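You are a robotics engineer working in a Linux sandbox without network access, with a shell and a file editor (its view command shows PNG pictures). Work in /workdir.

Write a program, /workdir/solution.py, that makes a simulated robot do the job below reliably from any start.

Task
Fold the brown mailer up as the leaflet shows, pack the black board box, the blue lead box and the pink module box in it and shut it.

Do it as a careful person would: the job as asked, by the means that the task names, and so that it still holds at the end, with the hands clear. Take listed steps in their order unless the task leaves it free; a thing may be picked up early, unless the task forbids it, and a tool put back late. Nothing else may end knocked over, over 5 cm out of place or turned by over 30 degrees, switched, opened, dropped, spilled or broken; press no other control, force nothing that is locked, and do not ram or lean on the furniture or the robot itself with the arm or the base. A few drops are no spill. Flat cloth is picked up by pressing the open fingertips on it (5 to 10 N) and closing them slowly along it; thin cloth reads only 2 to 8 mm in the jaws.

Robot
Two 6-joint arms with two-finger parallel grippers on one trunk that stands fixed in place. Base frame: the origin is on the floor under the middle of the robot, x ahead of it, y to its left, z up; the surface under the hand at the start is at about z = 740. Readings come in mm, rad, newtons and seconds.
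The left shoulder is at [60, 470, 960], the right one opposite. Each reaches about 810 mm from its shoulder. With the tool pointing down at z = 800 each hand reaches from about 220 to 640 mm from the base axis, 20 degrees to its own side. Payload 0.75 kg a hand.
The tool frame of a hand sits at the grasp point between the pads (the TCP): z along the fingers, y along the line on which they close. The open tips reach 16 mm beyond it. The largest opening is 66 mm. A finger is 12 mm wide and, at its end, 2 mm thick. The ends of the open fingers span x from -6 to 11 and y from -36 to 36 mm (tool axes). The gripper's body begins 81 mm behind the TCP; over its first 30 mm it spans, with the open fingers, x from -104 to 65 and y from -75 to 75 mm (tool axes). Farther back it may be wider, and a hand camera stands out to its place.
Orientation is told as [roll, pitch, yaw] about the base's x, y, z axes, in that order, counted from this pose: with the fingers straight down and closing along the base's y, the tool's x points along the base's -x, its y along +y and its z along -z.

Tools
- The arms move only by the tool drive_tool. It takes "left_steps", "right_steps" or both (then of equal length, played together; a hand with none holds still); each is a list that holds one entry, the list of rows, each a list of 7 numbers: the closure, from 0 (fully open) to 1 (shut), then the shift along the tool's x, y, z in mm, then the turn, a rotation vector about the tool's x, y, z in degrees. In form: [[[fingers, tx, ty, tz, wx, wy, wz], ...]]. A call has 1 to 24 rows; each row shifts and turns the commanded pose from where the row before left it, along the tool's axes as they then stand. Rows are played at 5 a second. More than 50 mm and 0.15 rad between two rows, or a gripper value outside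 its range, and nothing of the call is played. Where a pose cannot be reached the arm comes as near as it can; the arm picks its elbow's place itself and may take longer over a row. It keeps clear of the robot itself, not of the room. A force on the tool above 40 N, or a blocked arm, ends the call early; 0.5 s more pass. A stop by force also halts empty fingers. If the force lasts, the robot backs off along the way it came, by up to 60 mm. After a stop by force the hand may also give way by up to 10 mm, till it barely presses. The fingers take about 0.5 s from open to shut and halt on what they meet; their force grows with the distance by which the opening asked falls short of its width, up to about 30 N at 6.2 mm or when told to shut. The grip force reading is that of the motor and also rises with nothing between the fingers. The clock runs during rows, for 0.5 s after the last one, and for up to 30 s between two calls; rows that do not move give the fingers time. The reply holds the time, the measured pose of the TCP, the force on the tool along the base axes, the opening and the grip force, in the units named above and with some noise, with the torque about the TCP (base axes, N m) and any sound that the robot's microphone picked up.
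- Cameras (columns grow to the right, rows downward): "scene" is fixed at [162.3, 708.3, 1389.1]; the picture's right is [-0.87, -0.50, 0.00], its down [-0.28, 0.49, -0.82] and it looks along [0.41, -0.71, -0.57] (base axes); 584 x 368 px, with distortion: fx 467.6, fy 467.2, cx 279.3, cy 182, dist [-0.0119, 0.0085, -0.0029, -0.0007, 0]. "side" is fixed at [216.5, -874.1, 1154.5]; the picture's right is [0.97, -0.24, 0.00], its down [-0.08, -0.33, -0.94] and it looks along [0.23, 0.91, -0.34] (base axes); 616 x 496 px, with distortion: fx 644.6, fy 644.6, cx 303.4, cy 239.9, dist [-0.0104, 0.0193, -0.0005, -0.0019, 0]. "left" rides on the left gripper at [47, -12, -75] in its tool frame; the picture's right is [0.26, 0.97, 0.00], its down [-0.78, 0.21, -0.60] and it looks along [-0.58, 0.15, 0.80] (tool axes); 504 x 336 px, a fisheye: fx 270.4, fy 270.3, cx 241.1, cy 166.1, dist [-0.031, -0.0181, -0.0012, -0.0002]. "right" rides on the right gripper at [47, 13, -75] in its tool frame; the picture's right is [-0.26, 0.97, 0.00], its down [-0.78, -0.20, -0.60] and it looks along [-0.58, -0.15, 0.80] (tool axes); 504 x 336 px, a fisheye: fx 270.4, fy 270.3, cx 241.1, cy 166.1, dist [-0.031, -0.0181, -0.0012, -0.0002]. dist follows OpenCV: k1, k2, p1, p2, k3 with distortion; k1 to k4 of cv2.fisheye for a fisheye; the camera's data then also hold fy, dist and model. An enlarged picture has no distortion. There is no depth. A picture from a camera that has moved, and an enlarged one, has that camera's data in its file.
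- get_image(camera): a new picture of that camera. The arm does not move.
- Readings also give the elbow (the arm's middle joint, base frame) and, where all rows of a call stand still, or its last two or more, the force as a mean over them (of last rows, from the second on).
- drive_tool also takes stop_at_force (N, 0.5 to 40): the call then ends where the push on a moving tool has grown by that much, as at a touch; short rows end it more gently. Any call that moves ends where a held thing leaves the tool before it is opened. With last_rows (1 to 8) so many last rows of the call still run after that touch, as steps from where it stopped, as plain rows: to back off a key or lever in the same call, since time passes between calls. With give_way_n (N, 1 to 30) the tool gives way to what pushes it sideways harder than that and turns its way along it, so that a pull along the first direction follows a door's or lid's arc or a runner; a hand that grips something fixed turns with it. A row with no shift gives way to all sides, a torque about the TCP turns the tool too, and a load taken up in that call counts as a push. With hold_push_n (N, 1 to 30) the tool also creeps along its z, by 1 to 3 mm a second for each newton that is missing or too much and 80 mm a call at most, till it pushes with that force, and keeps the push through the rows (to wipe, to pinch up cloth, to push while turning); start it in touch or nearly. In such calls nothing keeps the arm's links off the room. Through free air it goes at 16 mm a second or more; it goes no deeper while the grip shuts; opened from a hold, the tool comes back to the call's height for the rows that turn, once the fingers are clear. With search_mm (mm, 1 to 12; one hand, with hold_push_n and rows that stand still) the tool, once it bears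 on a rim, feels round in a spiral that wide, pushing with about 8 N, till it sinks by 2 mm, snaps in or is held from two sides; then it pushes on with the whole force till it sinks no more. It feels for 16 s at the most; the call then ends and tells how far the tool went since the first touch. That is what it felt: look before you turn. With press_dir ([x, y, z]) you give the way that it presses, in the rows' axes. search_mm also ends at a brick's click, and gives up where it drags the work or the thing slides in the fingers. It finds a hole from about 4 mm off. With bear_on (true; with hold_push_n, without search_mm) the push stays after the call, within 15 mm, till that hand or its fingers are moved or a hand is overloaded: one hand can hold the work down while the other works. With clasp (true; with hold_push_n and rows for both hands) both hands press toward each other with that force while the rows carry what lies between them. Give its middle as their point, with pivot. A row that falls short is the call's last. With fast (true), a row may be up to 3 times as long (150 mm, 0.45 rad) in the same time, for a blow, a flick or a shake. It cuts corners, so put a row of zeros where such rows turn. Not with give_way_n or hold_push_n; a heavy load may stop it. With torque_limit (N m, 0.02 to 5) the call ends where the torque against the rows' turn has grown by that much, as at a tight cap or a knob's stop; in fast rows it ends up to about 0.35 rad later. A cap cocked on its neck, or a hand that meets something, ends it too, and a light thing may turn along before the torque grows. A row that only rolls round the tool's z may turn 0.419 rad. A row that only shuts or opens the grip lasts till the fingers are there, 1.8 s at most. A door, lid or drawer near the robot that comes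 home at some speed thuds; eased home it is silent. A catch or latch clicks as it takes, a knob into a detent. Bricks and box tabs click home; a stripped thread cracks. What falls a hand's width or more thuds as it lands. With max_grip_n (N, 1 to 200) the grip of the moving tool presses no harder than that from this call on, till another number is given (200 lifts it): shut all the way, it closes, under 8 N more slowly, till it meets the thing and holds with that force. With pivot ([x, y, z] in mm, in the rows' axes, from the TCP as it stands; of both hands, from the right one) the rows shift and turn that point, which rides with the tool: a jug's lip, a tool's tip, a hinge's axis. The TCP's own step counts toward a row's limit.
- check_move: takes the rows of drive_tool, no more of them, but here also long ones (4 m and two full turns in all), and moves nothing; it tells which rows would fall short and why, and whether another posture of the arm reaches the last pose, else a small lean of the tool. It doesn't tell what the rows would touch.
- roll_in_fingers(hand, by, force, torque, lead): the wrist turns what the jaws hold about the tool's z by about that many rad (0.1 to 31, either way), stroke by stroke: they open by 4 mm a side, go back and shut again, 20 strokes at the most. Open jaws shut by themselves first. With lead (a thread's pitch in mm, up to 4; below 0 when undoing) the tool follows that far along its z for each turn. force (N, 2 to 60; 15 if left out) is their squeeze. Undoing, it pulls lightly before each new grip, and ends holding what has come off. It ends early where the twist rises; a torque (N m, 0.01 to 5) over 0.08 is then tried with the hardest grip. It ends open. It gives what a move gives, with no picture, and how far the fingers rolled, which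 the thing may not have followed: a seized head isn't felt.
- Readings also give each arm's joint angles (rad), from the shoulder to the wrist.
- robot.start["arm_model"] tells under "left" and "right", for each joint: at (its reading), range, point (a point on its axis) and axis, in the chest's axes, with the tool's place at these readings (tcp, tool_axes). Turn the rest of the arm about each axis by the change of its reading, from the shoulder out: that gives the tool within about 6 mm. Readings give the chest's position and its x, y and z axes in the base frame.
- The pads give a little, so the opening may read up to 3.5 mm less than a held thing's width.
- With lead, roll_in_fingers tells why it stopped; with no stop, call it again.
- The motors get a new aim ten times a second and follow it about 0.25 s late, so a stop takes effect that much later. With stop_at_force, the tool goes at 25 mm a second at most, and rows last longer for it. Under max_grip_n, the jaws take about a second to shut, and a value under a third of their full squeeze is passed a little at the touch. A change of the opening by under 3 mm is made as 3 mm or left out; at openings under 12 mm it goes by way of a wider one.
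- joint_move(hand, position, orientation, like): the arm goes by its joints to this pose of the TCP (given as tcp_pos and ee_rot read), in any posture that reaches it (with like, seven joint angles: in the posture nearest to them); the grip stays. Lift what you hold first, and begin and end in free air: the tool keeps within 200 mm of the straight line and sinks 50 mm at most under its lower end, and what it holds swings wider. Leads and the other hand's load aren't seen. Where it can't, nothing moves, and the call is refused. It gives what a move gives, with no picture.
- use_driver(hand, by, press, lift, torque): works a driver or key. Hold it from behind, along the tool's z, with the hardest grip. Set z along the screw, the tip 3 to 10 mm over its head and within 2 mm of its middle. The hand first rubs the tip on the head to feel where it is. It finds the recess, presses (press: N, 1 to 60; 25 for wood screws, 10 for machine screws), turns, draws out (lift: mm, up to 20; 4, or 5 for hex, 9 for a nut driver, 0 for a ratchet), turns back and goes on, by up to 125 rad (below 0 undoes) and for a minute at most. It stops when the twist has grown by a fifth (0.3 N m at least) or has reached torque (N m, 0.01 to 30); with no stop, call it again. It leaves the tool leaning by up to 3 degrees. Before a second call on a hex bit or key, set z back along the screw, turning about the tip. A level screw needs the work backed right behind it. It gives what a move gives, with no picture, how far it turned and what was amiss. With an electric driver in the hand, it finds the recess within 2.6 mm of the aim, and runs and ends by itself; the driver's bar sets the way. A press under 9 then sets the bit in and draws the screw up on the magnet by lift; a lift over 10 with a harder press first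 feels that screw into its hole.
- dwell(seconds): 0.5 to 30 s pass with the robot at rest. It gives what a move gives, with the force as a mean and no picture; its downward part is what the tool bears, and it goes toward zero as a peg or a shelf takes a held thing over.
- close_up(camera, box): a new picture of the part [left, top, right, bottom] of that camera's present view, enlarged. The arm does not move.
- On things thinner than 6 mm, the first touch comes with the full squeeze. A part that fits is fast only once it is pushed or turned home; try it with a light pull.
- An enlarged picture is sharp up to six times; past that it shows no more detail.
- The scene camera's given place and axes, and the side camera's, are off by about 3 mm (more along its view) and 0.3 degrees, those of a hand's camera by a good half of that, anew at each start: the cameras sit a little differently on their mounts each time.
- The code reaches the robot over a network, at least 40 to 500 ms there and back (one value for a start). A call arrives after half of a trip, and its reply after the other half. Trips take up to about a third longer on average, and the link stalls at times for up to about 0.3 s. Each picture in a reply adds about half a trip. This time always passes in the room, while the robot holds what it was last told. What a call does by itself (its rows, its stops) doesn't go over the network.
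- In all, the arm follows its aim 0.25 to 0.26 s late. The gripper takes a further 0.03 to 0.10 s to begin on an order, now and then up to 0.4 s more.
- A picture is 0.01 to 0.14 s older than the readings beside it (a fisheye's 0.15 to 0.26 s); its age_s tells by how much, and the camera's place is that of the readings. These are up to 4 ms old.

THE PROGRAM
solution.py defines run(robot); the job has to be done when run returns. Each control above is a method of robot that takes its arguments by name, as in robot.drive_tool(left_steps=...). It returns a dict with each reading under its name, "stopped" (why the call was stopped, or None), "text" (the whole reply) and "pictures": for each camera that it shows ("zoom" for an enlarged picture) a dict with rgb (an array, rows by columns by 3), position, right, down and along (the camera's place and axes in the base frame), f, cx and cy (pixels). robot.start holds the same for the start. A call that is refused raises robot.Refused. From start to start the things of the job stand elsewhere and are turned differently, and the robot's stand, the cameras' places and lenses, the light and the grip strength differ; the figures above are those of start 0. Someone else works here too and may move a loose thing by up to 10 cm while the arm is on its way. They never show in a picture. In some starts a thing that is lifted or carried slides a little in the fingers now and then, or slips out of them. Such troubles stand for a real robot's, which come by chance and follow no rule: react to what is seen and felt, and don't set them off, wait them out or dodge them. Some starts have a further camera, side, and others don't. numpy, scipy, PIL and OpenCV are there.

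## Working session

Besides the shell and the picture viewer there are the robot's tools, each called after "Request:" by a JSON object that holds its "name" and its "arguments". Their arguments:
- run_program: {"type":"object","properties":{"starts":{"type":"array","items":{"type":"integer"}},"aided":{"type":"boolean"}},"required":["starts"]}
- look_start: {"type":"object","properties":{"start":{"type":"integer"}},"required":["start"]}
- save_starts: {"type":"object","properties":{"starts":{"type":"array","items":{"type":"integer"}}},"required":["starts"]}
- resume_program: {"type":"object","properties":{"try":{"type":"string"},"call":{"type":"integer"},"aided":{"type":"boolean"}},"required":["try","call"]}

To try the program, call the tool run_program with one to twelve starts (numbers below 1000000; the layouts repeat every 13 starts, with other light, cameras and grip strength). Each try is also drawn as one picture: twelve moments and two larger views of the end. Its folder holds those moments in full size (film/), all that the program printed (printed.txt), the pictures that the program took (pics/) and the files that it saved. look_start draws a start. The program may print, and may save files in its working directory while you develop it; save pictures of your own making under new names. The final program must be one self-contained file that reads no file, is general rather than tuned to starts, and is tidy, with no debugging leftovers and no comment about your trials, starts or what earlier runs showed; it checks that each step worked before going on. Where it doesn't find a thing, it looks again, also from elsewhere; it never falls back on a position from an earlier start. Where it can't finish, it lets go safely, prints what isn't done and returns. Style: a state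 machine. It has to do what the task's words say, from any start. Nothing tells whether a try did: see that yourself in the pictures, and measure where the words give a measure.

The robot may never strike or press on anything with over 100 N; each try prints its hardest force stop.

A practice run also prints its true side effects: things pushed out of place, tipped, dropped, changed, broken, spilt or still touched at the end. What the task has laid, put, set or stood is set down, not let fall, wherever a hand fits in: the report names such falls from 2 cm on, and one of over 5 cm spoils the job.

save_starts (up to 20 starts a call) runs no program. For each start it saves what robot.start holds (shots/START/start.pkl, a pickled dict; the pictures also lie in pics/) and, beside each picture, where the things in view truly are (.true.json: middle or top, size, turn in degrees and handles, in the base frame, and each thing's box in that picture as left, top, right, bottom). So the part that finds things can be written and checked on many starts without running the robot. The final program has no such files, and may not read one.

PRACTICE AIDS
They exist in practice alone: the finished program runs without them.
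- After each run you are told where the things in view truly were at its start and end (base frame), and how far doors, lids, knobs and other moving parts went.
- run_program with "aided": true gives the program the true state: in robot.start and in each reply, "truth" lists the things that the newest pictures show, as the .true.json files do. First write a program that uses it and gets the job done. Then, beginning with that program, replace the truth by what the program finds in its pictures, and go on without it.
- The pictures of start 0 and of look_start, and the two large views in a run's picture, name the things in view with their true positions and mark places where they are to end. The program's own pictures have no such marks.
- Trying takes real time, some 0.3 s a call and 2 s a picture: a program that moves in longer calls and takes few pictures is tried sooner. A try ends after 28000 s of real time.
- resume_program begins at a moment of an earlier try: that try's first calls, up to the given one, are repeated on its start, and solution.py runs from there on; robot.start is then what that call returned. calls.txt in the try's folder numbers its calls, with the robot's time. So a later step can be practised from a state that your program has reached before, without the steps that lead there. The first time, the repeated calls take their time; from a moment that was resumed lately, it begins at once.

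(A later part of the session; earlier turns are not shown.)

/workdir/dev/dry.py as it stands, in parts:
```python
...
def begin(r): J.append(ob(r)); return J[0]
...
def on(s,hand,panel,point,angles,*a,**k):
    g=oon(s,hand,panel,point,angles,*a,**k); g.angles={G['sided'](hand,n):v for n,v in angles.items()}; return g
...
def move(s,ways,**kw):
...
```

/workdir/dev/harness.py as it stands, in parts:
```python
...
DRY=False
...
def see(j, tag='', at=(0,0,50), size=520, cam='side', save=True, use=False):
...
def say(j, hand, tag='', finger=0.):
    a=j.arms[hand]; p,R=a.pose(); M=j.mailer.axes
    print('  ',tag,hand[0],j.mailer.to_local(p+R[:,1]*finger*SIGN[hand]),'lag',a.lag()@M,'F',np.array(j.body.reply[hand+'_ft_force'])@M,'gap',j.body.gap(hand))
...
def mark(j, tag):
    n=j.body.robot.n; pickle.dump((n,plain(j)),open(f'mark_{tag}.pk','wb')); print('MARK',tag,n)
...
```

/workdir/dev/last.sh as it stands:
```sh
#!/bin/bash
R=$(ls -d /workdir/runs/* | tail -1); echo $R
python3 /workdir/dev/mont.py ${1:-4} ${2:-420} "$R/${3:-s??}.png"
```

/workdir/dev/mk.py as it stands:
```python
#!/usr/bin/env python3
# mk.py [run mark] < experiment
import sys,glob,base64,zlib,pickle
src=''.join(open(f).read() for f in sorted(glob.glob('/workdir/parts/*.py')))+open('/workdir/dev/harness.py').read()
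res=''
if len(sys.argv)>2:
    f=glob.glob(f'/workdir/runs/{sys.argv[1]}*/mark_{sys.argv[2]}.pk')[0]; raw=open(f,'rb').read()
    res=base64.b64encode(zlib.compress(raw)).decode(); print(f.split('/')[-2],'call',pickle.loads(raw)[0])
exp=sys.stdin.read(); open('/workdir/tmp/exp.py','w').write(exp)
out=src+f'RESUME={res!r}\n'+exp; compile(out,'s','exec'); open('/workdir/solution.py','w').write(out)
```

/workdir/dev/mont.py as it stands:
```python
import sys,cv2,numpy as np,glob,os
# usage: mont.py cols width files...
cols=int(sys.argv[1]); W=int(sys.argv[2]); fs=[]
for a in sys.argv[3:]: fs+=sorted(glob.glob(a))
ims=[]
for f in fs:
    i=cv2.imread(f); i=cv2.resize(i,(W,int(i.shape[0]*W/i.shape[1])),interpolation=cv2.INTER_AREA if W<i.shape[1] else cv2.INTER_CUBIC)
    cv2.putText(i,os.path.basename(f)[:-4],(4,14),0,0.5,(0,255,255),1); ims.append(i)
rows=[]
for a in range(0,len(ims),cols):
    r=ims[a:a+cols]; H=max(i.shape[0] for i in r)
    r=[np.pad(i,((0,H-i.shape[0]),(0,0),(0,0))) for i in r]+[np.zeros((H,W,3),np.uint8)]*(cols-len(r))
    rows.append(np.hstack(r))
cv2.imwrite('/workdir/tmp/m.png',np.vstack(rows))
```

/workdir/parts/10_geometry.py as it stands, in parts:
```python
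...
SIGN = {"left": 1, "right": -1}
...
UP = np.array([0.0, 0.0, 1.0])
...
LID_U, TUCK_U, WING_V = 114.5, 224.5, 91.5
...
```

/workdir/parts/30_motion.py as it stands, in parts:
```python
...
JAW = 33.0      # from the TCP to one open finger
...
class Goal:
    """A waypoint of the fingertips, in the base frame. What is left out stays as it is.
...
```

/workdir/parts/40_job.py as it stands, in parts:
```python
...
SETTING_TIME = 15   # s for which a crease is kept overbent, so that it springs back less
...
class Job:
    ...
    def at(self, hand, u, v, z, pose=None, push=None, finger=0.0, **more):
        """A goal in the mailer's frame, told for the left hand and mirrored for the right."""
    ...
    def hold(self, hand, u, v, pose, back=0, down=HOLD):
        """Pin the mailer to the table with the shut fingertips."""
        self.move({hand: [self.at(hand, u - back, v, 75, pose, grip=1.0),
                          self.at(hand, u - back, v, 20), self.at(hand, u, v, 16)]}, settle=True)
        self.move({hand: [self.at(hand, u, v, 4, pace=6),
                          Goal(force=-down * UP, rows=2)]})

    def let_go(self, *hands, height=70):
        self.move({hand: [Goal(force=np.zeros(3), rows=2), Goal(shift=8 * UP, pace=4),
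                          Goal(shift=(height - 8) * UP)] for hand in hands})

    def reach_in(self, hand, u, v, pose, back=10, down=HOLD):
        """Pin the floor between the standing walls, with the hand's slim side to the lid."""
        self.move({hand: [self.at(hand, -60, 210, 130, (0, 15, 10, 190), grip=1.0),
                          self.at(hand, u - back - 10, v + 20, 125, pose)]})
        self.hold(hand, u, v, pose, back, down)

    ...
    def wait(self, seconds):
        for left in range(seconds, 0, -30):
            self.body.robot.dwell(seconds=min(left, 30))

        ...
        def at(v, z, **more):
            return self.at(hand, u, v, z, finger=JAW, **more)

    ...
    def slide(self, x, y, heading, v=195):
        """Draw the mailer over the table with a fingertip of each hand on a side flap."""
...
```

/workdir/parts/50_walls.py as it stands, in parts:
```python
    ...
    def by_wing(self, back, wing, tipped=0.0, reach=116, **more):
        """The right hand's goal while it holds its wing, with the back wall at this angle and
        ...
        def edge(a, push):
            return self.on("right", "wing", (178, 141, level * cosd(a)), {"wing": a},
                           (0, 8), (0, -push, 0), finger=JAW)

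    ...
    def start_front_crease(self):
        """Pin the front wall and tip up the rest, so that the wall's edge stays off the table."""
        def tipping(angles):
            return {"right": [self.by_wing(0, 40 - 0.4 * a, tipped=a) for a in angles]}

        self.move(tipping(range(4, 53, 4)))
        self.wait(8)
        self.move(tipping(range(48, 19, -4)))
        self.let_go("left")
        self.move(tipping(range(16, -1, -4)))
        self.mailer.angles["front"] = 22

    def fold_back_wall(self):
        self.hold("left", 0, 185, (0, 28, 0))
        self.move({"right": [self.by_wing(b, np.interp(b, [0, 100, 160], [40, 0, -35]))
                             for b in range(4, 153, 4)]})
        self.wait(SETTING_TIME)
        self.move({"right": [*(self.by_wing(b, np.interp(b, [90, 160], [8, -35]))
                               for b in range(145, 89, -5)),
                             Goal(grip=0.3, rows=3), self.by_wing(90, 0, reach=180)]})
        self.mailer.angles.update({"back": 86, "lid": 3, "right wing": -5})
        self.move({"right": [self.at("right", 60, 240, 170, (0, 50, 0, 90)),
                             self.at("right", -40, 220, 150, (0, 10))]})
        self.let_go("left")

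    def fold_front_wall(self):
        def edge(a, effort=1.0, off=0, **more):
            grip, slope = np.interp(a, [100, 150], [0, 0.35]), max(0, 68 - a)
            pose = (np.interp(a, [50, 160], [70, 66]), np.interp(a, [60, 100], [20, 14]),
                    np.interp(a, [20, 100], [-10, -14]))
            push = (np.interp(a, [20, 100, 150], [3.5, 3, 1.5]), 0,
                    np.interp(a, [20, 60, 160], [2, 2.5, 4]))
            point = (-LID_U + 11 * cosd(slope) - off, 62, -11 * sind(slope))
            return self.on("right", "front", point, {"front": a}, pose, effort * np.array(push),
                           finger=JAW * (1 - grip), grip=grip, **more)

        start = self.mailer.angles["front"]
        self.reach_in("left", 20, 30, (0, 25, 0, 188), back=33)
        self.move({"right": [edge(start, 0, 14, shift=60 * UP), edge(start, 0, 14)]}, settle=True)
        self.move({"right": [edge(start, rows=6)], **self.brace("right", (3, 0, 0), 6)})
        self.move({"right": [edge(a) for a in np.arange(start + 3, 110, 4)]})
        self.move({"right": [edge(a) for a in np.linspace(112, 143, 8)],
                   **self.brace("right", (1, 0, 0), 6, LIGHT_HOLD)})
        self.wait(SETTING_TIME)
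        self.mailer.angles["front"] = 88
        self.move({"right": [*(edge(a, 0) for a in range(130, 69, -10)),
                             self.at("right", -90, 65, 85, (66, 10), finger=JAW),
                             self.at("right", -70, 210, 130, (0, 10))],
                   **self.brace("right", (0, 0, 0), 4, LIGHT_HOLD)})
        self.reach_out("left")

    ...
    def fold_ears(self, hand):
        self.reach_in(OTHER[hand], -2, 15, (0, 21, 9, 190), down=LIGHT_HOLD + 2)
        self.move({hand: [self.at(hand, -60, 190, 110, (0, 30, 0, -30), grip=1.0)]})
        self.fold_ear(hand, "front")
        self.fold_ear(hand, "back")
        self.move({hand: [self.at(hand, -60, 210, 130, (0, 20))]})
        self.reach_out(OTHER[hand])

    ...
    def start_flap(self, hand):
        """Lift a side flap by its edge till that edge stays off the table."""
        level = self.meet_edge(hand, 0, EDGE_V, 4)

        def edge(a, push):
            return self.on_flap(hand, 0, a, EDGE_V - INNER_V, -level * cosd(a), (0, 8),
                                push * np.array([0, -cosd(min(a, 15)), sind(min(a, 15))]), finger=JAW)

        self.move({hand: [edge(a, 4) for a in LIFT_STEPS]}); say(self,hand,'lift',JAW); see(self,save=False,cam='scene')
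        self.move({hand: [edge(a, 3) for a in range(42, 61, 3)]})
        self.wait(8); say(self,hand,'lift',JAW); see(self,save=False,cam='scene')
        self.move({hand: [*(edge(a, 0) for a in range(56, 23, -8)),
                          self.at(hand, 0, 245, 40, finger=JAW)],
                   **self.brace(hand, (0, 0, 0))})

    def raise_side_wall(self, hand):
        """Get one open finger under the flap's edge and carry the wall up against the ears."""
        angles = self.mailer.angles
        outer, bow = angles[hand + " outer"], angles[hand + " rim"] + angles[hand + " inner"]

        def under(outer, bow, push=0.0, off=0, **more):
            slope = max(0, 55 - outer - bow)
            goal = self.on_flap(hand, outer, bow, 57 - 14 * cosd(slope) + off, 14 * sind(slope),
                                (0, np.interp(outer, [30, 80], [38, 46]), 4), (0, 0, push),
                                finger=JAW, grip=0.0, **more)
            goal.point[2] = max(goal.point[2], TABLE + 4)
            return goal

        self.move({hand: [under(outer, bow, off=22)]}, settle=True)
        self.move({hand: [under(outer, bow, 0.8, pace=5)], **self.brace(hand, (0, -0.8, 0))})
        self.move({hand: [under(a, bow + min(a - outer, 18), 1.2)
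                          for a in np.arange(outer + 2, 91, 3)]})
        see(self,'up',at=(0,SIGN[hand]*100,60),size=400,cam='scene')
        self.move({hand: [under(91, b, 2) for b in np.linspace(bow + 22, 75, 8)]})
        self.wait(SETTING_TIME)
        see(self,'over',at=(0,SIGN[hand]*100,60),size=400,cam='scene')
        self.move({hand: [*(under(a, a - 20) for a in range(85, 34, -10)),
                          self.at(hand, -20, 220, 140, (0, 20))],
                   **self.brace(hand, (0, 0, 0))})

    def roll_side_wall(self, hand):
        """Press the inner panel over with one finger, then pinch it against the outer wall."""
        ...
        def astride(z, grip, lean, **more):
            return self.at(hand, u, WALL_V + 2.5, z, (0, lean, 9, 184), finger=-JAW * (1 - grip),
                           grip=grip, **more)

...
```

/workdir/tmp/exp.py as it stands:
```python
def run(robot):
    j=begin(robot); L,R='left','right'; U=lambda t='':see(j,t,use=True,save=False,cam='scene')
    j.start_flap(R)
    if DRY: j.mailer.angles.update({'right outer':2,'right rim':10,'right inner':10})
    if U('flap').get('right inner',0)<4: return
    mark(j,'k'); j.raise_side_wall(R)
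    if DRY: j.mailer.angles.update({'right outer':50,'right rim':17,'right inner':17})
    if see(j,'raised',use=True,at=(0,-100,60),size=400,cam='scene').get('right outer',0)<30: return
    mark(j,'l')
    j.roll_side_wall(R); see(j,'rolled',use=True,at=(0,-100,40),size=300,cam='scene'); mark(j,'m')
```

Request:
{"name": "resume_program", "arguments": {"try": "035_start5", "call": 186, "aided": true}}

```text
start 5: the program ran to its end; ended at 643 s after 40 calls; force stops 0; side effects: sample mailer is still touched; picture: runs/038_start5/film.png
truly, at the start (base frame, mm): brown mailer middle [322.0, 14.0, 741.0], turned -84.0 degrees; black board box middle [491.0, -435.0, 749.0], turned 21.0 degrees; brown mailer inside top [326.0, 15.0, 743.0], turned -84.0 degrees; blue lead box middle [567.0, 263.0, 750.0], turned -77.0 degrees; pink module box middle [413.0, -306.0, 757.0], turned 126.0 degrees; brown mailer back wall middle [407.0, 23.0, 741.0], turned to -0.0 degrees (shut 90.0, open 0.0); brown mailer left outer wall middle [308.0, 146.0, 741.0], turned to -0.0 degrees (shut 90.0, open 0.0); brown mailer left back ear middle [393.0, 147.0, 741.0], turned to 0.0 degrees (shut 90.0, open 0.0); brown mailer right inner wall middle [342.0, -181.0, 741.0], turned to 0.0 degrees (shut 90.0, open 0.0); brown mailer right wall top middle [339.0, -150.0, 741.0], turned to 0.0 degrees (shut 90.0, open 0.0); brown mailer front wall middle [237.0, 6.0, 741.0], turned to 0.0 degrees (shut 90.0, open 0.0); brown mailer left wall top middle [305.0, 178.0, 741.0], turned to 0.0 degrees (shut 90.0, open 0.0); brown mailer right outer wall middle [335.0, -118.0, 741.0], turned to -0.0 degrees (shut 90.0, open 0.0); brown mailer left front ear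 middle [225.0, 130.0, 741.0], turned to -0.0 degrees (shut 90.0, open 0.0); brown mailer lid middle [490.0, 32.0, 741.0], turned to -0.0 degrees (shut 90.0, open 0.0); brown mailer right back ear middle [418.0, -101.0, 741.0], turned to 0.0 degrees (shut 90.0, open 0.0)
truly, at the end (base frame, mm): brown mailer middle [389.0, -21.0, 741.0], turned -92.0 degrees; black board box middle [491.0, -435.0, 749.0], turned 21.0 degrees; brown mailer inside top [393.0, -21.0, 743.0], turned -92.0 degrees; blue lead box middle [567.0, 263.0, 750.0], turned -77.0 degrees; pink module box middle [446.0, -355.0, 757.0], turned 146.0 degrees; brown mailer left front ear middle [356.0, 78.0, 773.0], turned to 93.9 degrees (shut 90.0, open 0.0); brown mailer left back ear middle [429.0, 77.0, 773.0], turned to 90.2 degrees (shut 90.0, open 0.0); brown mailer front wall middle [328.0, -19.0, 770.0], turned to 81.0 degrees (shut 90.0, open 0.0); brown mailer left outer wall middle [394.0, 111.0, 742.0], turned to 0.1 degrees (shut 90.0, open 0.0); brown mailer back wall middle [451.0, -23.0, 770.0], turned to 79.9 degrees (shut 90.0, open 0.0); brown mailer left wall top middle [395.0, 143.0, 742.0], turned to -0.2 degrees (shut 90.0, open 0.0); brown mailer right wall top middle [384.0, -161.0, 791.0], turned to 22.3 degrees (shut 90.0, open 0.0); brown mailer right inner wall middle [385.0, -137.0, 810.0], turned to 72.0 degrees (shut 90.0, open 0.0); brown mailer lid middle [465.0, -24.0, 853.0], turned to 0.5 degrees (shut 90.0, open 0.0); brown mailer left lid wing middle [469.0, 89.0, 854.0], turned to 0.2 degrees (shut 90.0, open 0.0); brown mailer left inner wall middle [396.0, 175.0, 742.0], turned to -0.0 degrees (shut 90.0, open 0.0)
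truly, parts that move: brown mailer back wall turns from 90 (shut) to 0 (open) degrees: -0 at the start, -0 to 79.9 on the way, 79.9 at the end; brown mailer left outer wall turns from 90 (shut) to 0 (open) degrees: -0 at the start, -0 to 0.1 on the way, 0.1 at the end; brown mailer left back ear turns from 90 (shut) to 0 (open) degrees: 0 at the start, 0 to 90.3 on the way, 90.2 at the end; brown mailer right inner wall turns from 90 (shut) to 0 (open) degrees: 0 at the start, 0 to 126.1 on the way, 72 at the end; brown mailer right wall top turns from 90 (shut) to 0 (open) degrees: 0 at the start, -1.4 to 45.4 on the way, 22.3 at the end; brown mailer front wall turns from 90 (shut) to 0 (open) degrees: 0 at the start, 0 to 81 on the way, 81 at the end; brown mailer left wall top turns from 90 (shut) to 0 (open) degrees: 0 at the start, -0.2 to 0 on the way, -0.2 at the end; brown mailer right outer wall turns from 90 (shut) to 0 (open) degrees: -0 at the start, -0 to 91.7 on the way, 90.5 at the end
   met 1.5 r [  -0.1 -225.7    1. ] lag [ 1.  -0.8  0.9] F [ -4.  -12.2   6.1] gap 66.0
   lift r [  -0.1 -211.8   39.8] lag [0.8 0.4 1.3] F [-0.2 -9.2  2.8] gap 66.0
T   (394.0, -19.0, 741.0, 0.0, 0) back=79 front=81 LBE=90 LFE=94 RBE=90 RFE=93 RI=28 RR=14
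   lift r [  -4.8 -185.8   55.5] lag [-4.8 10.3  2.5] F [-1.2 -0.9 -0.4] gap 66.0
T   (394.0, -19.0, 741.0, 0.0, 0) back=79 front=81 LBE=90 LFE=94 RBE=90 RFE=93 RI=19
T  flap (394.0, -19.0, 741.0, 0.0, 0) back=79 front=81 LBE=90 LFE=94 RBE=90 RFE=93 RI=19
MARK k 201
T 0 up (394.0, -19.0, 741.0, 0.0, 0) back=79 front=81 LBE=90 LFE=94 RFE=93 RI=34 RO=89 RR=8
T 1 over (394.0, -19.0, 741.0, 0.0, 0) back=79 front=81 LBE=90 LFE=94 RBE=97 RFE=99 RI=67 RO=92 RR=15
T 2 raised (394.0, -19.0, 741.0, 0.0, 0) back=79 front=81 LBE=90 LFE=94 RI=38 RO=52 RR=5
MARK l 214
   flat r [ -8.6 -57.6  57.5] lag [ 1.3 -2.5 -1.4] F [-2.2 -2.2  2.6] gap 66.0
T 3 flat (394.0, -19.0, 741.0, 0.0, 0) back=79 front=81 LBE=90 LFE=94 RBE=93 RFE=94 RI=88 RO=91 RR=15
   down r [  -6.9 -106.7   18.4] lag [ 3.2 -1.   0.4] F [-1.1 -3.3  3. ] gap 46.3
T 4 down (394.0, -19.0, 741.0, 0.0, 0) back=79 front=81 LBE=90 LFE=94 RBE=89 RFE=90 RI=121 RO=88 RR=12
   pinch r [ -15.2 -102.9   12.3] lag [-5.   6.8 -3.7] F [ 1.6  5.6 -5.4] gap 17.5
T 5 pinch (389.0, -21.0, 741.0, -2.0, 0) back=80 front=81 LBE=90 LFE=94 RBE=90 RFE=90 RI=126 RO=90 RR=45
T 6 rolled (389.0, -21.0, 741.0, -2.0, 0) back=80 front=81 LBE=90 LFE=94 RI=72 RO=53 RR=22
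MARK m 226
```

```bash
cd /workdir; dev/last.sh 4 440
```

```text
/workdir/runs/038_start5
```

View /workdir/tmp/m.png

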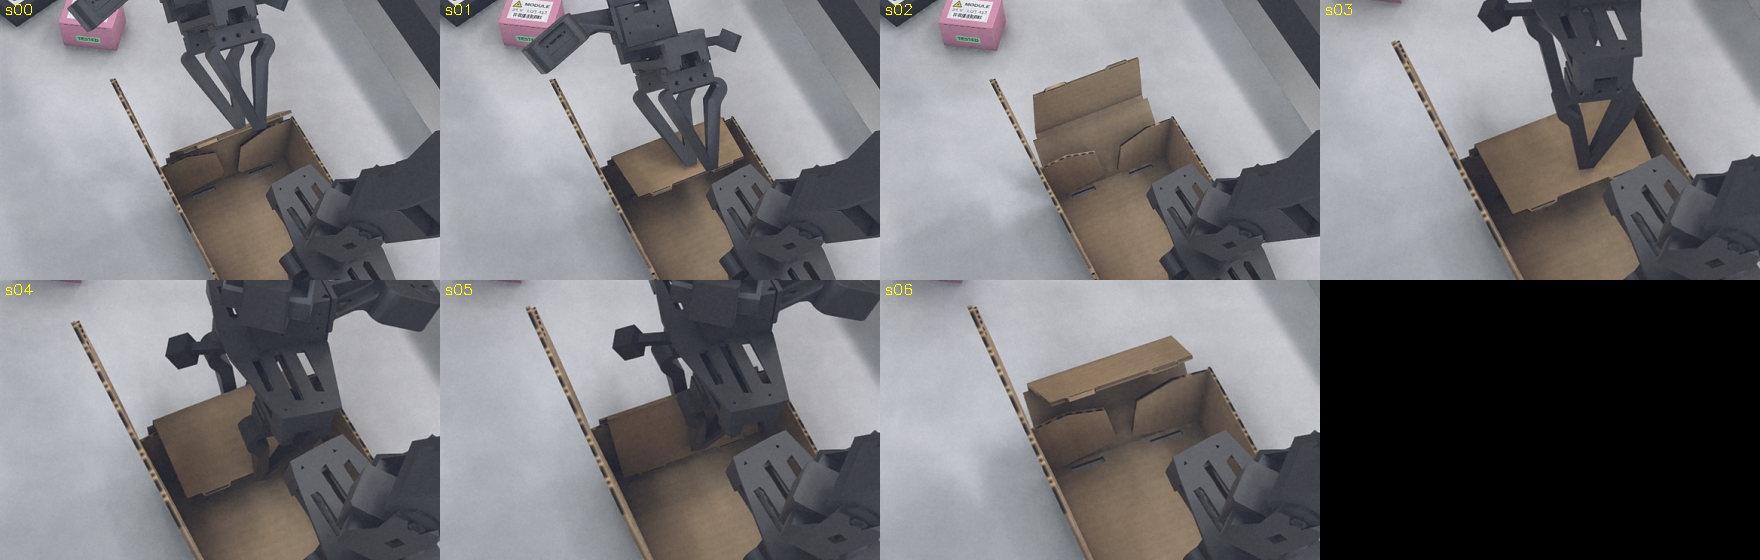

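```bash
cd /workdir; python3 - <<'E'
s=open('parts/50_walls.py').read()
s=s.replace('''                             for b in range(4, 153, 4)]})
        self.wait(SETTING_TIME)
''','''                             for b in range(4, 149, 4)]})

        def ridge(b, off=0, **more):
            return self.on("left", "lid", (LID_U + 7, 30, -off), {"back": b, "lid": 6},
                           (0, 20, -8), **more)

        self.let_go("left", height=90)
        self.move({"left": [ridge(138, shift=50 * UP), ridge(138, 8)]}, settle=True)
        self.move({"left": [ridge(b, push=(0, 0, (b - 136) * 0.6)) for b in range(138, 155, 2)],
                   "right": [self.by_wing(b, -35) for b in range(148, 161, 2)]})
        self.wait(SETTING_TIME); say(self,'left','ridge'); see(self,'ridge',size=400)
        self.move({"left": [ridge(140, push=(0, 0, 0), rows=4), ridge(140, shift=50 * UP)],
                   "right": [self.by_wing(146, -30, rows=4)]})
        self.hold("left", 0, 185, (0, 28, 0))
''').replace("for b in range(145, 89, -5)","for b in range(140, 89, -5)").replace('{"back": 86, "lid": 3','{"back": 90, "lid": 0')
s=s.replace("np.linspace(112, 143, 8)","np.linspace(112, 160, 12)").replace('''        self.wait(SETTING_TIME)
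        self.mailer.angles["front"] = 88''','''        self.wait(SETTING_TIME); say(self,'right','top',JAW*.65); see(self,'top',save=False)
        self.mailer.angles["front"] = 90''').replace("for a in range(130, 69, -10)),\n                             self.at(\"right\", -90","for a in range(150, 69, -10)),\n                             self.at(\"right\", -90")
s=s.replace("finger=-JAW * (1 - grip),","finger=-max(JAW * (1 - grip), 6),")
s=s.replace("; say(self,hand,'lift',JAW); see(self,save=False,cam='scene')","").replace("        see(self,'up',at=(0,SIGN[hand]*100,60),size=400,cam='scene')\n","")
s=s.replace("        self.move({hand: [edge(a, 3) for a in range(42, 61, 3)]})\n","").replace("for a in range(56, 23, -8)","for a in range(34, 15, -6)").replace("self.wait(8)\n        self.move({hand: [*(edge","self.wait(10)\n        self.move({hand: [*(edge")
open('parts/50_walls.py','w').write(s)
E
cat > tmp/e.py <<'E'
def run(robot):
    j=begin(robot); L,R='left','right'; U=lambda t='',c='side':see(j,t,use=True,save=False,cam=c)
    j.let_go(L); j.hold(L,-74,60,(-20,15,2))
    j.move({R:[j.by_wing(0,40,pace=8),Goal(grip=1.,rows=4)]})
    j.start_front_crease(); j.fold_back_wall(); U('back')
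    j.slide(398,-20,0); U(); mark(j,'g'); j.fold_front_wall(); U('front'); mark(j,'h')
    j.fold_ears(R); U('ears'); j.fold_ears(L); U('ears'); mark(j,'j')
    j.reach_in(L,-2,45,(0,19,9,190)); mark(j,'j2'); j.start_flap(R)
    if DRY: j.mailer.angles.update({'right outer':2,'right rim':10,'right inner':10})
    if U('flap','scene').get('right inner',0)+j.mailer.angles['right rim']<8: return
    mark(j,'k'); j.raise_side_wall(R)
    if DRY: j.mailer.angles.update({'right outer':50,'right rim':17,'right inner':17})
    if U('raised','scene').get('right outer',0)<30: return
    mark(j,'l')
    j.roll_side_wall(R); see(j,'rolled',use=True,at=(0,-100,40),size=300,cam='scene'); mark(j,'m')
E
python3 dev/mk.py 025 f < tmp/e.py; python3 dev/dry.py | grep -E "back_wall|FAIL|ok" | cut -c1-200
```

```text
025_start5 call 65
run:5>fold_back_wall:828 r-RW[0-36/37 24]
run:5>fold_back_wall:837 r-RW[0-8/9 24]
run:5>fold_back_wall:840 l-lid[0-2/6 16] r-RW[0-5/6 40]
run:5>fold_back_wall:843 r-RW[0-11/18 28]
dry ok
```

```bash
cd /workdir; ls; ls parts dev tmp runs; wc -l parts/*.py dev/*.py; cat tmp/e.py
```

```text
dev
parts
pics
runs
shots
solution.py
start0
tmp
dev:
base0.py
blank.py
clr.py
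dry.py
harness.py
kin.py
last.sh
lib1.py
matplotlib_free.py
mk.py
mont.py
opt.py

parts:
10_geometry.py
20_vision.py
30_motion.py
40_job.py
50_walls.py

runs:
002_start0
003_start0
004_start0
005_start0
006_start3
007_start0
007_start4
008_start0
009_start0
010_start0
011_start0
012_start0
013_start5
014_start5
015_start5
016_start5
017_start5
018_start5
019_start5
020_start5
021_start5
022_start5
023_start5
024_start5
025_start5
026_start5
027_start5
028_start5
029_start5
030_start5
031_start5
032_start5
033_start5
034_start5
035_start5
036_start5
037_start5
038_start5

tmp:
0070c00left.png
0070c01left.png
0070c02left.png
0070c03left.png
0070c04left.png
0070c05left.png
0070c06left.png
0070c07left.png
0070c08left.png
0070c09left.png
0070c10left.png
0070c11left.png
0070c12right.png
0070c13right.png
0070c14right.png
0070c15right.png
0070c16right.png
0070c17right.png
0070c18right.png
0070c19right.png
0070c20right.png
0070c21right.png
0070c22right.png
0070c23right.png
0074c00left.png
0074c01left.png
0074c02left.png
0074c03left.png
0074c04left.png
0074c05left.png
0074c06left.png
0074c07left.png
0074c08left.png
0074c09left.png
0074c10left.png
0074c11left.png
0074c12right.png
0074c13right.png
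0074c14right.png
0074c15right.png
0074c16right.png
0074c17right.png
0074c18right.png
0074c19right.png
0074c20right.png
0074c21right.png
0074c22right.png
0074c23right.png
a.png
cal.py
e.py
e2.py
e_walls.py
ears.py
exp.py
fitK.py
front.py
front2.py
geo.py
leaf.png
m.png
rect.png
rect.py
rect_raw.png
s1.py
s2.py
scenes.png
t1.py
t2.py
t3.py
top.py
  234 parts/10_geometry.py
  212 parts/20_vision.py
  202 parts/30_motion.py
  130 parts/40_job.py
  202 parts/50_walls.py
   87 dev/base0.py
   64 dev/blank.py
   27 dev/clr.py
   57 dev/dry.py
   76 dev/harness.py
   32 dev/kin.py
  128 dev/lib1.py
    4 dev/matplotlib_free.py
   10 dev/mk.py
   14 dev/mont.py
   49 dev/opt.py
 1528 total
def run(robot):
    j=begin(robot); L,R='left','right'; U=lambda t='',c='side':see(j,t,use=True,save=False,cam=c)
    j.let_go(L); j.hold(L,-74,60,(-20,15,2))
    j.move({R:[j.by_wing(0,40,pace=8),Goal(grip=1.,rows=4)]})
    j.start_front_crease(); j.fold_back_wall(); U('back')
    j.slide(398,-20,0); U(); mark(j,'g'); j.fold_front_wall(); U('front'); mark(j,'h')
    j.fold_ears(R); U('ears'); j.fold_ears(L); U('ears'); mark(j,'j')
    j.reach_in(L,-2,45,(0,19,9,190)); mark(j,'j2'); j.start_flap(R)
    if DRY: j.mailer.angles.update({'right outer':2,'right rim':10,'right inner':10})
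    if U('flap','scene').get('right inner',0)+j.mailer.angles['right rim']<8: return
    mark(j,'k'); j.raise_side_wall(R)
    if DRY: j.mailer.angles.update({'right outer':50,'right rim':17,'right inner':17})
    if U('raised','scene').get('right outer',0)<30: return
    mark(j,'l')
    j.roll_side_wall(R); see(j,'rolled',use=True,at=(0,-100,40),size=300,cam='scene'); mark(j,'m')
```

```bash
cd /workdir; cat parts/10_geometry.py parts/30_motion.py
```

```text
import cv2
import numpy as np
from scipy.optimize import least_squares
from scipy.spatial.transform import Rotation

HANDS = ("left", "right")
SIGN = {"left": 1, "right": -1}
OTHER = {"left": "right", "right": "left"}
TABLE = 740.0
UP = np.array([0.0, 0.0, 1.0])
DOWNWARD = np.diag([-1.0, 1.0, -1.0])


# ---------------------------------------------------------------- geometry

def unit(v):
    v = np.asarray(v, float)
    return v / (np.linalg.norm(v, axis=-1, keepdims=True) + 1e-12)


def sind(a):
    return np.sin(np.radians(a))


def cosd(a):
    return np.cos(np.radians(a))


def wrap(a, period=360.0):
    return (a + period / 2) % period - period / 2


def from_rotvec(v):
    t = np.linalg.norm(v)
    if t < 1e-12:
        return np.eye(3)
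    x, y, z = np.asarray(v) / t
    k = np.array([[0, -z, y], [z, 0, -x], [-y, x, 0]])
    return np.eye(3) + np.sin(t) * k + (1 - np.cos(t)) * k @ k


def to_rotvec(m):
    return Rotation.from_matrix(m).as_rotvec()


def turn(axis, degrees):
    return from_rotvec(unit(axis) * np.radians(degrees))


def attitude(hand, yaw=0.0, lean=0.0, pitch=0.0, roll=0.0):
    """Tool axes, told for the left hand and mirrored for the right. From pointing down, roll
    spins the tool, pitch swings the fingers ahead, lean swings them inward, and yaw turns all
    that about the vertical."""
    s = SIGN[hand]
    return (turn(UP, s * yaw) @ turn([-s, 0, 0], lean) @ turn([0, -1, 0], pitch)
            @ turn(UP, s * roll) @ DOWNWARD)


class Kinematics:
    """The six turning joints of one arm, from robot.start["arm_model"]."""

    JOINTS = [0, 1, 3, 4, 5, 6]

    def __init__(self, start, hand):
        model = start["arm_model"][hand]
        chest = np.array([0.0, 0.0, round(start["chest position"][2])])
        self.home = np.array(model["at"])[self.JOINTS]
        self.limits = np.array(model["range"])[self.JOINTS]
        self.points = np.array(model["point"])[self.JOINTS] + chest
        self.axes = unit(np.array(model["axis"])[self.JOINTS])
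        self.tcp = np.array(model["tcp"]) + chest
        self.tool = Rotation.from_matrix(np.array(model["tool_axes"]).T).as_matrix()

    def chain(self, q):
        """TCP, tool axes, and each joint's point and axis."""
        rot, shift, points, axes = np.eye(3), np.zeros(3), [], []
        for point, axis, angle in zip(self.points, self.axes, q - self.home):
            points.append(rot @ point + shift)
            axes.append(rot @ axis)
            step = from_rotvec(axis * angle)
            shift = shift + rot @ (point - step @ point)
            rot = rot @ step
        return rot @ self.tcp + shift, rot @ self.tool, np.array(points), np.array(axes)

    def forward(self, q):
        return self.chain(q)[:2]

    def inverse(self, p, rot, q):
        """The joint angles nearest to q for a pose, and the miss in mm."""
        q = np.array(q, float)
        for _ in range(40):
            here, axes_now, points, axes = self.chain(q)
            miss = np.r_[p - here, 200 * to_rotvec(rot @ axes_now.T)]
            if np.abs(miss).max() < 0.02:
                break
            jac = np.vstack([np.cross(axes, here - points).T, 200 * axes.T])
            step = np.linalg.solve(jac.T @ jac + 4 * np.eye(6), jac.T @ miss)
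            step *= min(1.0, 0.4 / (np.abs(step).max() + 1e-12))
            q = np.clip(q + step, self.limits[:, 0] + 0.03, self.limits[:, 1] - 0.03)
        return q, float(np.linalg.norm(miss))


# ---------------------------------------------------------------- the mailer
# Its frame lies on the table under the middle of the floor panel: u toward the
# lid, v to the left, z up. Panels are given as they lie in the flat blank.

CARD = 3.0
WALL_U, WALL_V, WALL_H = 56.5, 103.2, 58.0
EAR_V, RIM_V, INNER_V, EDGE_V = 100.0, 161.4, 168.0, 225.0
LID_U, TUCK_U, WING_V = 114.5, 224.5, 91.5


def mirrored(half):
    return half + [(u, -v) for u, v in half[::-1] if v]


def make_panels():
    """name: (parent, a point of the crease, its axis, outline)."""
    panels = {
        "floor": (None, None, None, mirrored([(-WALL_U, WALL_V), (WALL_U, WALL_V)])),
        "front": ("floor", (-WALL_U, 0), (0, 1), mirrored(
            [(-104, 0), (-107, 7.4), (-114.5, 10.5), (-114.5, 100.5), (-WALL_U, 100.5)])),
        "back": ("floor", (WALL_U, 0), (0, -1), mirrored([(WALL_U, 100.5), (LID_U, 100.5)])),
        "lid": ("back", (LID_U, 0), (0, -1), mirrored([(LID_U, 93), (225.5, 93)])),
        "tuck": ("lid", (TUCK_U, 0), (0, -1), mirrored(
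            [(TUCK_U, 88.5), (255, 88.5), (263, 87), (270.5, 82), (275.5, 75), (277, 66)])),
    }
    ear = [(59.5, EAR_V), (59.5, 149), (64, 153), (97, 153), (111, 128), (112.5, EAR_V)]
    wing = [(116, WING_V), (116, 95), (122, 108), (132, 120), (146, 132), (162, 141),
            (201, 141), (218.5, WING_V)]
    for side, s in SIGN.items():
        for name, parent, crease, outline in (
                ("front ear", "front", EAR_V, [(-u, v) for u, v in ear]),
                ("back ear", "back", EAR_V, ear),
                ("wing", "lid", WING_V, wing),
                ("outer", "floor", WALL_V,
                 [(-57.5, WALL_V), (-57.5, RIM_V + 1), (57.5, RIM_V + 1), (57.5, WALL_V)]),
                ("rim", side + " outer", RIM_V,
                 [(-54, RIM_V), (-54, INNER_V), (54, INNER_V), (54, RIM_V)]),
                ("inner", side + " rim", INNER_V,
                 [(-54, INNER_V), (-51.5, EDGE_V), (-40, EDGE_V), (-38, 228), (-21, 228),
                  (-19, EDGE_V), (19, EDGE_V), (21, 228), (38, 228), (40, EDGE_V),
                  (51.5, EDGE_V), (54, INNER_V)])):
            panels[f"{side} {name}"] = (
                parent, (0, s * crease), (s, 0), [(u, s * v) for u, v in outline])
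    return panels


PANELS = make_panels()
CREASES = [name for name in PANELS if name != "floor"]


def sided(hand, name):
    """The full name of a panel, on that hand's side where there are two."""
    return name if name in PANELS else f"{hand} {name}"


def border_samples(outline, step=5.0):
    """Points along an outline and the outward normals there."""
    poly = np.array(outline, float)
    nxt = np.roll(poly, -1, 0)
    sense = np.sign((poly[:, 0] * nxt[:, 1] - poly[:, 1] * nxt[:, 0]).sum())
    points, normals = [], []
    for a, b in zip(poly, nxt):
        length = np.linalg.norm(b - a)
        if length < 8:
            continue
        t = (b - a) / length
        n = max(1, int((length - 3) // step))
        for d in (np.arange(n) + 0.5) / n * (length - 3) + 1.5:
            points.append([*(a + t * d), CARD / 2])
            normals.append([sense * t[1], -sense * t[0], 0])
    return np.array(points), np.array(normals)


def dense_outline(outline, step=12.0):
    poly = np.array(outline, float)
    pieces = [np.linspace(a, b, int(np.linalg.norm(b - a) // step) + 1, endpoint=False)
              for a, b in zip(poly, np.roll(poly, -1, 0))]
    flat = np.vstack(pieces)
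    return np.c_[flat, np.full(len(flat), CARD / 2)]


BORDERS = {name: border_samples(panel[3]) for name, panel in PANELS.items()}
OUTLINES = {name: dense_outline(panel[3]) for name, panel in PANELS.items()}


class Mailer:
    """Where the mailer lies and how far each crease is folded, in mm and degrees."""

    def __init__(self, x, y, heading, angles=None, z=TABLE):
        self.x, self.y, self.z, self.heading = x, y, z, heading
        self.angles = dict(angles or dict.fromkeys(CREASES, 0.0))

    @property
    def origin(self):
        return np.array([self.x, self.y, self.z])

    @property
    def axes(self):
        return turn(UP, self.heading)

    def to_base(self, p):
        return self.origin + np.asarray(p, float) @ self.axes.T

    def to_local(self, p):
        return (np.asarray(p, float) - self.origin) @ self.axes

    def changed(self, keys=(), steps=()):
        """A copy with steps added to its place or to its creases."""
        other = Mailer(self.x, self.y, self.heading, self.angles, self.z)
        for key, step in zip(keys, steps):
            if key in other.angles:
                other.angles[key] += step
            else:
                setattr(other, key, getattr(other, key) + step)
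        return other

    def supposing(self, angles):
        other = self.changed()
        other.angles.update(angles)
        return other

    def frames(self):
        """For each panel the rotation and shift that take blank points to the base frame."""
        frames = {"floor": (self.axes, self.origin)}
        for name in CREASES:
            parent, point, axis, _ = PANELS[name]
            rot, shift = frames[parent]
            fold = turn([*axis, 0], self.angles[name])
            point = np.array([*point, CARD / 2])
            frames[name] = (rot @ fold, shift + rot @ (point - fold @ point))
        return frames



# ---------------------------------------------------------------- arms

TIP = 16.0      # from the TCP to the fingertips
JAW = 33.0      # from the TCP to one open finger


class Trouble(Exception):
    """A step did not go as meant."""


class Goal:
    """A waypoint of the fingertips, in the base frame. What is left out stays as it is.

    finger picks a point beside the middle, force is what the tips are to push with,
    pace is the mm per row and rows the least number of rows."""

    def __init__(self, point=None, axes=None, shift=(0, 0, 0), grip=None, force=None,
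                 finger=0.0, pace=30.0, rows=1):
        self.point, self.axes, self.shift, self.finger = point, axes, shift, finger
        self.grip, self.force, self.pace, self.rows = grip, force, pace, rows


class Arm:
    """One soft arm: its joints as read, as aimed at, and the pose that is commanded."""

    STIFFNESS = np.array([43.0, 265.0, 227.0, 10.0, 37.0, 10.4])    # N m per rad
    DEAD_BAND = np.radians([0.1, 0.08, 0.1, 0.25, 0.2, 0.5])

    def __init__(self, start, hand):
        self.kin = Kinematics(start, hand)
        self.q = self.kin.home
        self.offsets, self.sense, self.grip = np.zeros(6), np.zeros(6), 0.0
        self.let_be()

    def let_be(self):
        """Take the place where the arm stands as its aim and command."""
        self.aim, self.command = self.q, self.kin.forward(self.q)
        self.force, self.trim = np.zeros(3), np.zeros(6)

    def pose(self, q=None):
        """The true fingertip point and tool axes."""
        tcp, axes = self.kin.forward((self.q if q is None else q) + self.offsets)
        return tcp + TIP * axes[:, 2], axes

    def lag(self):
        return self.pose()[0] - self.pose(self.aim)[0]

    def solve(self, tip, axes, q):
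        q, miss = self.kin.inverse(tip - TIP * axes[:, 2], axes, q + self.offsets)
        return q - self.offsets, miss

    def plan(self, goals):
        """Joint angles, grip and force, row by row."""
        steps = [(self.aim, self.grip, self.force)]
        for goal in goals:
            steps += self.leg(goal, *steps[-1])
        return steps[1:]

    def leg(self, goal, q, grip, force):
        """The rows to one goal; the wrist spins the long way round if its stop is in the way."""
        tip, axes = self.pose(q)
        start = tip + goal.finger * axes[:, 1]
        way = (start if goal.point is None else goal.point) + goal.shift - start
        change = np.eye(3) if goal.axes is None else axes.T @ goal.axes
        tilt = unit(np.cross(UP, change[:, 2])) * np.arccos(np.clip(change[2, 2], -1, 1))
        spin = to_rotvec(from_rotvec(-tilt) @ change)[2]
        gain = np.zeros(3) if goal.force is None else goal.force - force
        grip = grip if goal.grip is None else goal.grip
        for spin in (spin, spin - np.copysign(2 * np.pi, spin)):
            count = int(np.ceil(max(goal.rows, np.linalg.norm(way) / goal.pace,
                                    np.linalg.norm([*tilt, spin]) / 0.105)))
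            steps, joints = [], q
            for part in np.arange(1, count + 1) / count:
                now = axes @ from_rotvec(tilt * part) @ from_rotvec(spin * part * UP)
                joints, miss = self.solve(start + way * part - goal.finger * now[:, 1], now, joints)
                steps.append((joints, grip, force + gain * part))
            if miss < 6:
                return steps
        raise Trouble(f"the place {np.round(start + way)} is out of reach")

    def lead(self, q, force):
        """How far the joints must be commanded ahead to beat friction and to push."""
        tcp, axes, points, joints = self.kin.chain(q + self.offsets)
        torque = np.cross(joints, tcp + TIP * axes[:, 2] - points) @ force / 1000
        shoulder = np.interp(np.hypot(*(tcp - points[1])[:2]), [330, 600], [0.5, 1.3])
        friction = np.where(self.sense > 0, [0.3, 0.45, 0.35, 0.2, 0.15, 0.2],
                            [0.3, shoulder, 0.4, 0.2, 0.15, 0.2])
        return torque / self.STIFFNESS + np.radians(friction) * self.sense + self.trim

    def row(self, q, grip, force):
        self.sense = np.clip(self.sense + (q - self.aim) / np.radians(0.1), -1, 1)
        self.aim, self.grip, self.force = q, grip, force
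        (tcp, axes), (new_tcp, new_axes) = self.command, self.kin.forward(q + self.lead(q, force))
        shift, swing = axes.T @ (new_tcp - tcp), to_rotvec(axes.T @ new_axes)
        scale = 1 / max(1, np.linalg.norm(shift) / 49.5, np.linalg.norm(swing) / 0.149)
        self.command = (tcp + axes @ shift * scale, axes @ from_rotvec(swing * scale))
        return [float(grip), *(shift * scale).tolist(), *np.degrees(swing * scale).tolist()]

    def correct(self):
        """Lead on the joints that stick short of their aim."""
        miss = self.aim - self.q
        off = np.abs(miss) > self.DEAD_BAND
        onward = np.sign(miss) == np.sign(self.sense)
        self.trim = np.where(off, (self.trim + 0.8 * miss) * onward, self.trim)
        self.sense = np.where(off, np.sign(miss), self.sense)
        return [(self.aim, self.grip, self.force)]


class Body:
    """Both arms, moved along waypoints."""

    def __init__(self, robot):
        self.robot, self.reply = robot, robot.start
        self.arms = {hand: Arm(robot.start, hand) for hand in HANDS}

    def move(self, ways, settle=False, **options):
        """ways gives a list of goals for each hand that is to move; they run together."""
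        plans = {hand: self.arms[hand].plan(goals) for hand, goals in ways.items()}
        for hand in ways:
            self.arms[hand].trim = np.zeros(6)
        self.play(plans, **options)
        for _ in range(3 if settle else 0):
            lagging = [hand for hand in ways if np.linalg.norm(self.arms[hand].lag()) > 1.2]
            if lagging:
                self.play({hand: self.arms[hand].correct() for hand in lagging})

    def play(self, plans, **options):
        length = max(map(len, plans.values()))
        for first in range(0, length, 24):
            indices = range(first, min(first + 24, length))
            steps = {hand + "_steps": [[self.arms[hand].row(*plan[min(i, len(plan) - 1)])
                                        for i in indices]] for hand, plan in plans.items()}
            self.reply = self.robot.drive_tool(**steps, **options)
            for hand, arm in self.arms.items():
                arm.q = np.array(self.reply[hand + "_joint angles"])[Kinematics.JOINTS]
            if self.reply["stopped"] or "out of reach" in self.reply["text"]:
                for hand in plans:
                    self.arms[hand].let_be()
                raise Trouble(f"the arm was stopped: {self.reply['stopped']}")

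    def gap(self, hand):
        return self.reply[hand + "_finger_gap"]


# ---------------------------------------------------------------- cameras

class Eyes:
    """Takes pictures and knows how far each camera sits from its given place."""

    PLACE = ("x", "y", "heading")

    def __init__(self, robot, arms):
        self.robot, self.arms = robot, arms
        self.fixed = [name for name in ("scene", "side") if name in robot.start["pictures"]]
        self.nudges = {name: np.zeros(6) for name in [*HANDS, *self.fixed]}
        self.white = {}

    def shoot(self, name):
        view = dict(self.robot.get_image(camera=name)["pictures"][name], name=name)
        if name in HANDS:
            view["q"] = self.arms[name].q
        return view

    def learn_colours(self, views):
        for name in {view["name"] for view in views}:
            found = [table_colour(view) for view in views if view["name"] == name]
            found = [colour for colour in found if colour is not None]
            self.white[name] = np.median(found, 0) if found else np.full(3, 180.0)
        for view in views:
            view["colours"] = balanced(view, self.white[view["name"]])

    def placed(self, view):
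        """A picture with its camera's true place."""
        cam = nudged_camera(view, self.nudges[view["name"]])
        if view["name"] not in HANDS:
            return cam
        arm = self.arms[view["name"]]
        tcp, axes = arm.kin.forward(view["q"])
        true_tcp, true_axes = arm.kin.forward(view["q"] + arm.offsets)
        rot = true_axes @ axes.T
        return moved_camera(cam, rot, true_tcp - rot @ tcp)

    def look(self, *names):
        views = [self.shoot(name) for name in names]
        return [self.placed(dict(view, colours=balanced(view, self.white[view["name"]])))
                for view in views]

    def calibrate(self, views, mailer):
        """Fit the blank's place, the joints' offsets and the cameras' mounts to the pictures."""
        def model(x):
            blocks = x[3:].reshape(-1, 6)
            for hand, block in zip(HANDS, blocks):
                self.arms[hand].offsets = np.radians(block)
            self.nudges = dict(zip(self.nudges, blocks[2:]))
            return [self.placed(view) for view in views], mailer.changed(self.PLACE, x)

        spreads = ([15, 15, 4] + [1.5, 0.5, 0.6, 3, 0.7, 3] * 2 + ([1.7] * 3 + [0.18] * 3) * 2
                   + [3, 3, 6, 0.3, 0.3, 0.3] * len(self.fixed))
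        x, _, agree = fit_contours(model, spreads, [40, 40, 30, 20, 12, 6, 4, 3])
        return model(x)[1], agree
```

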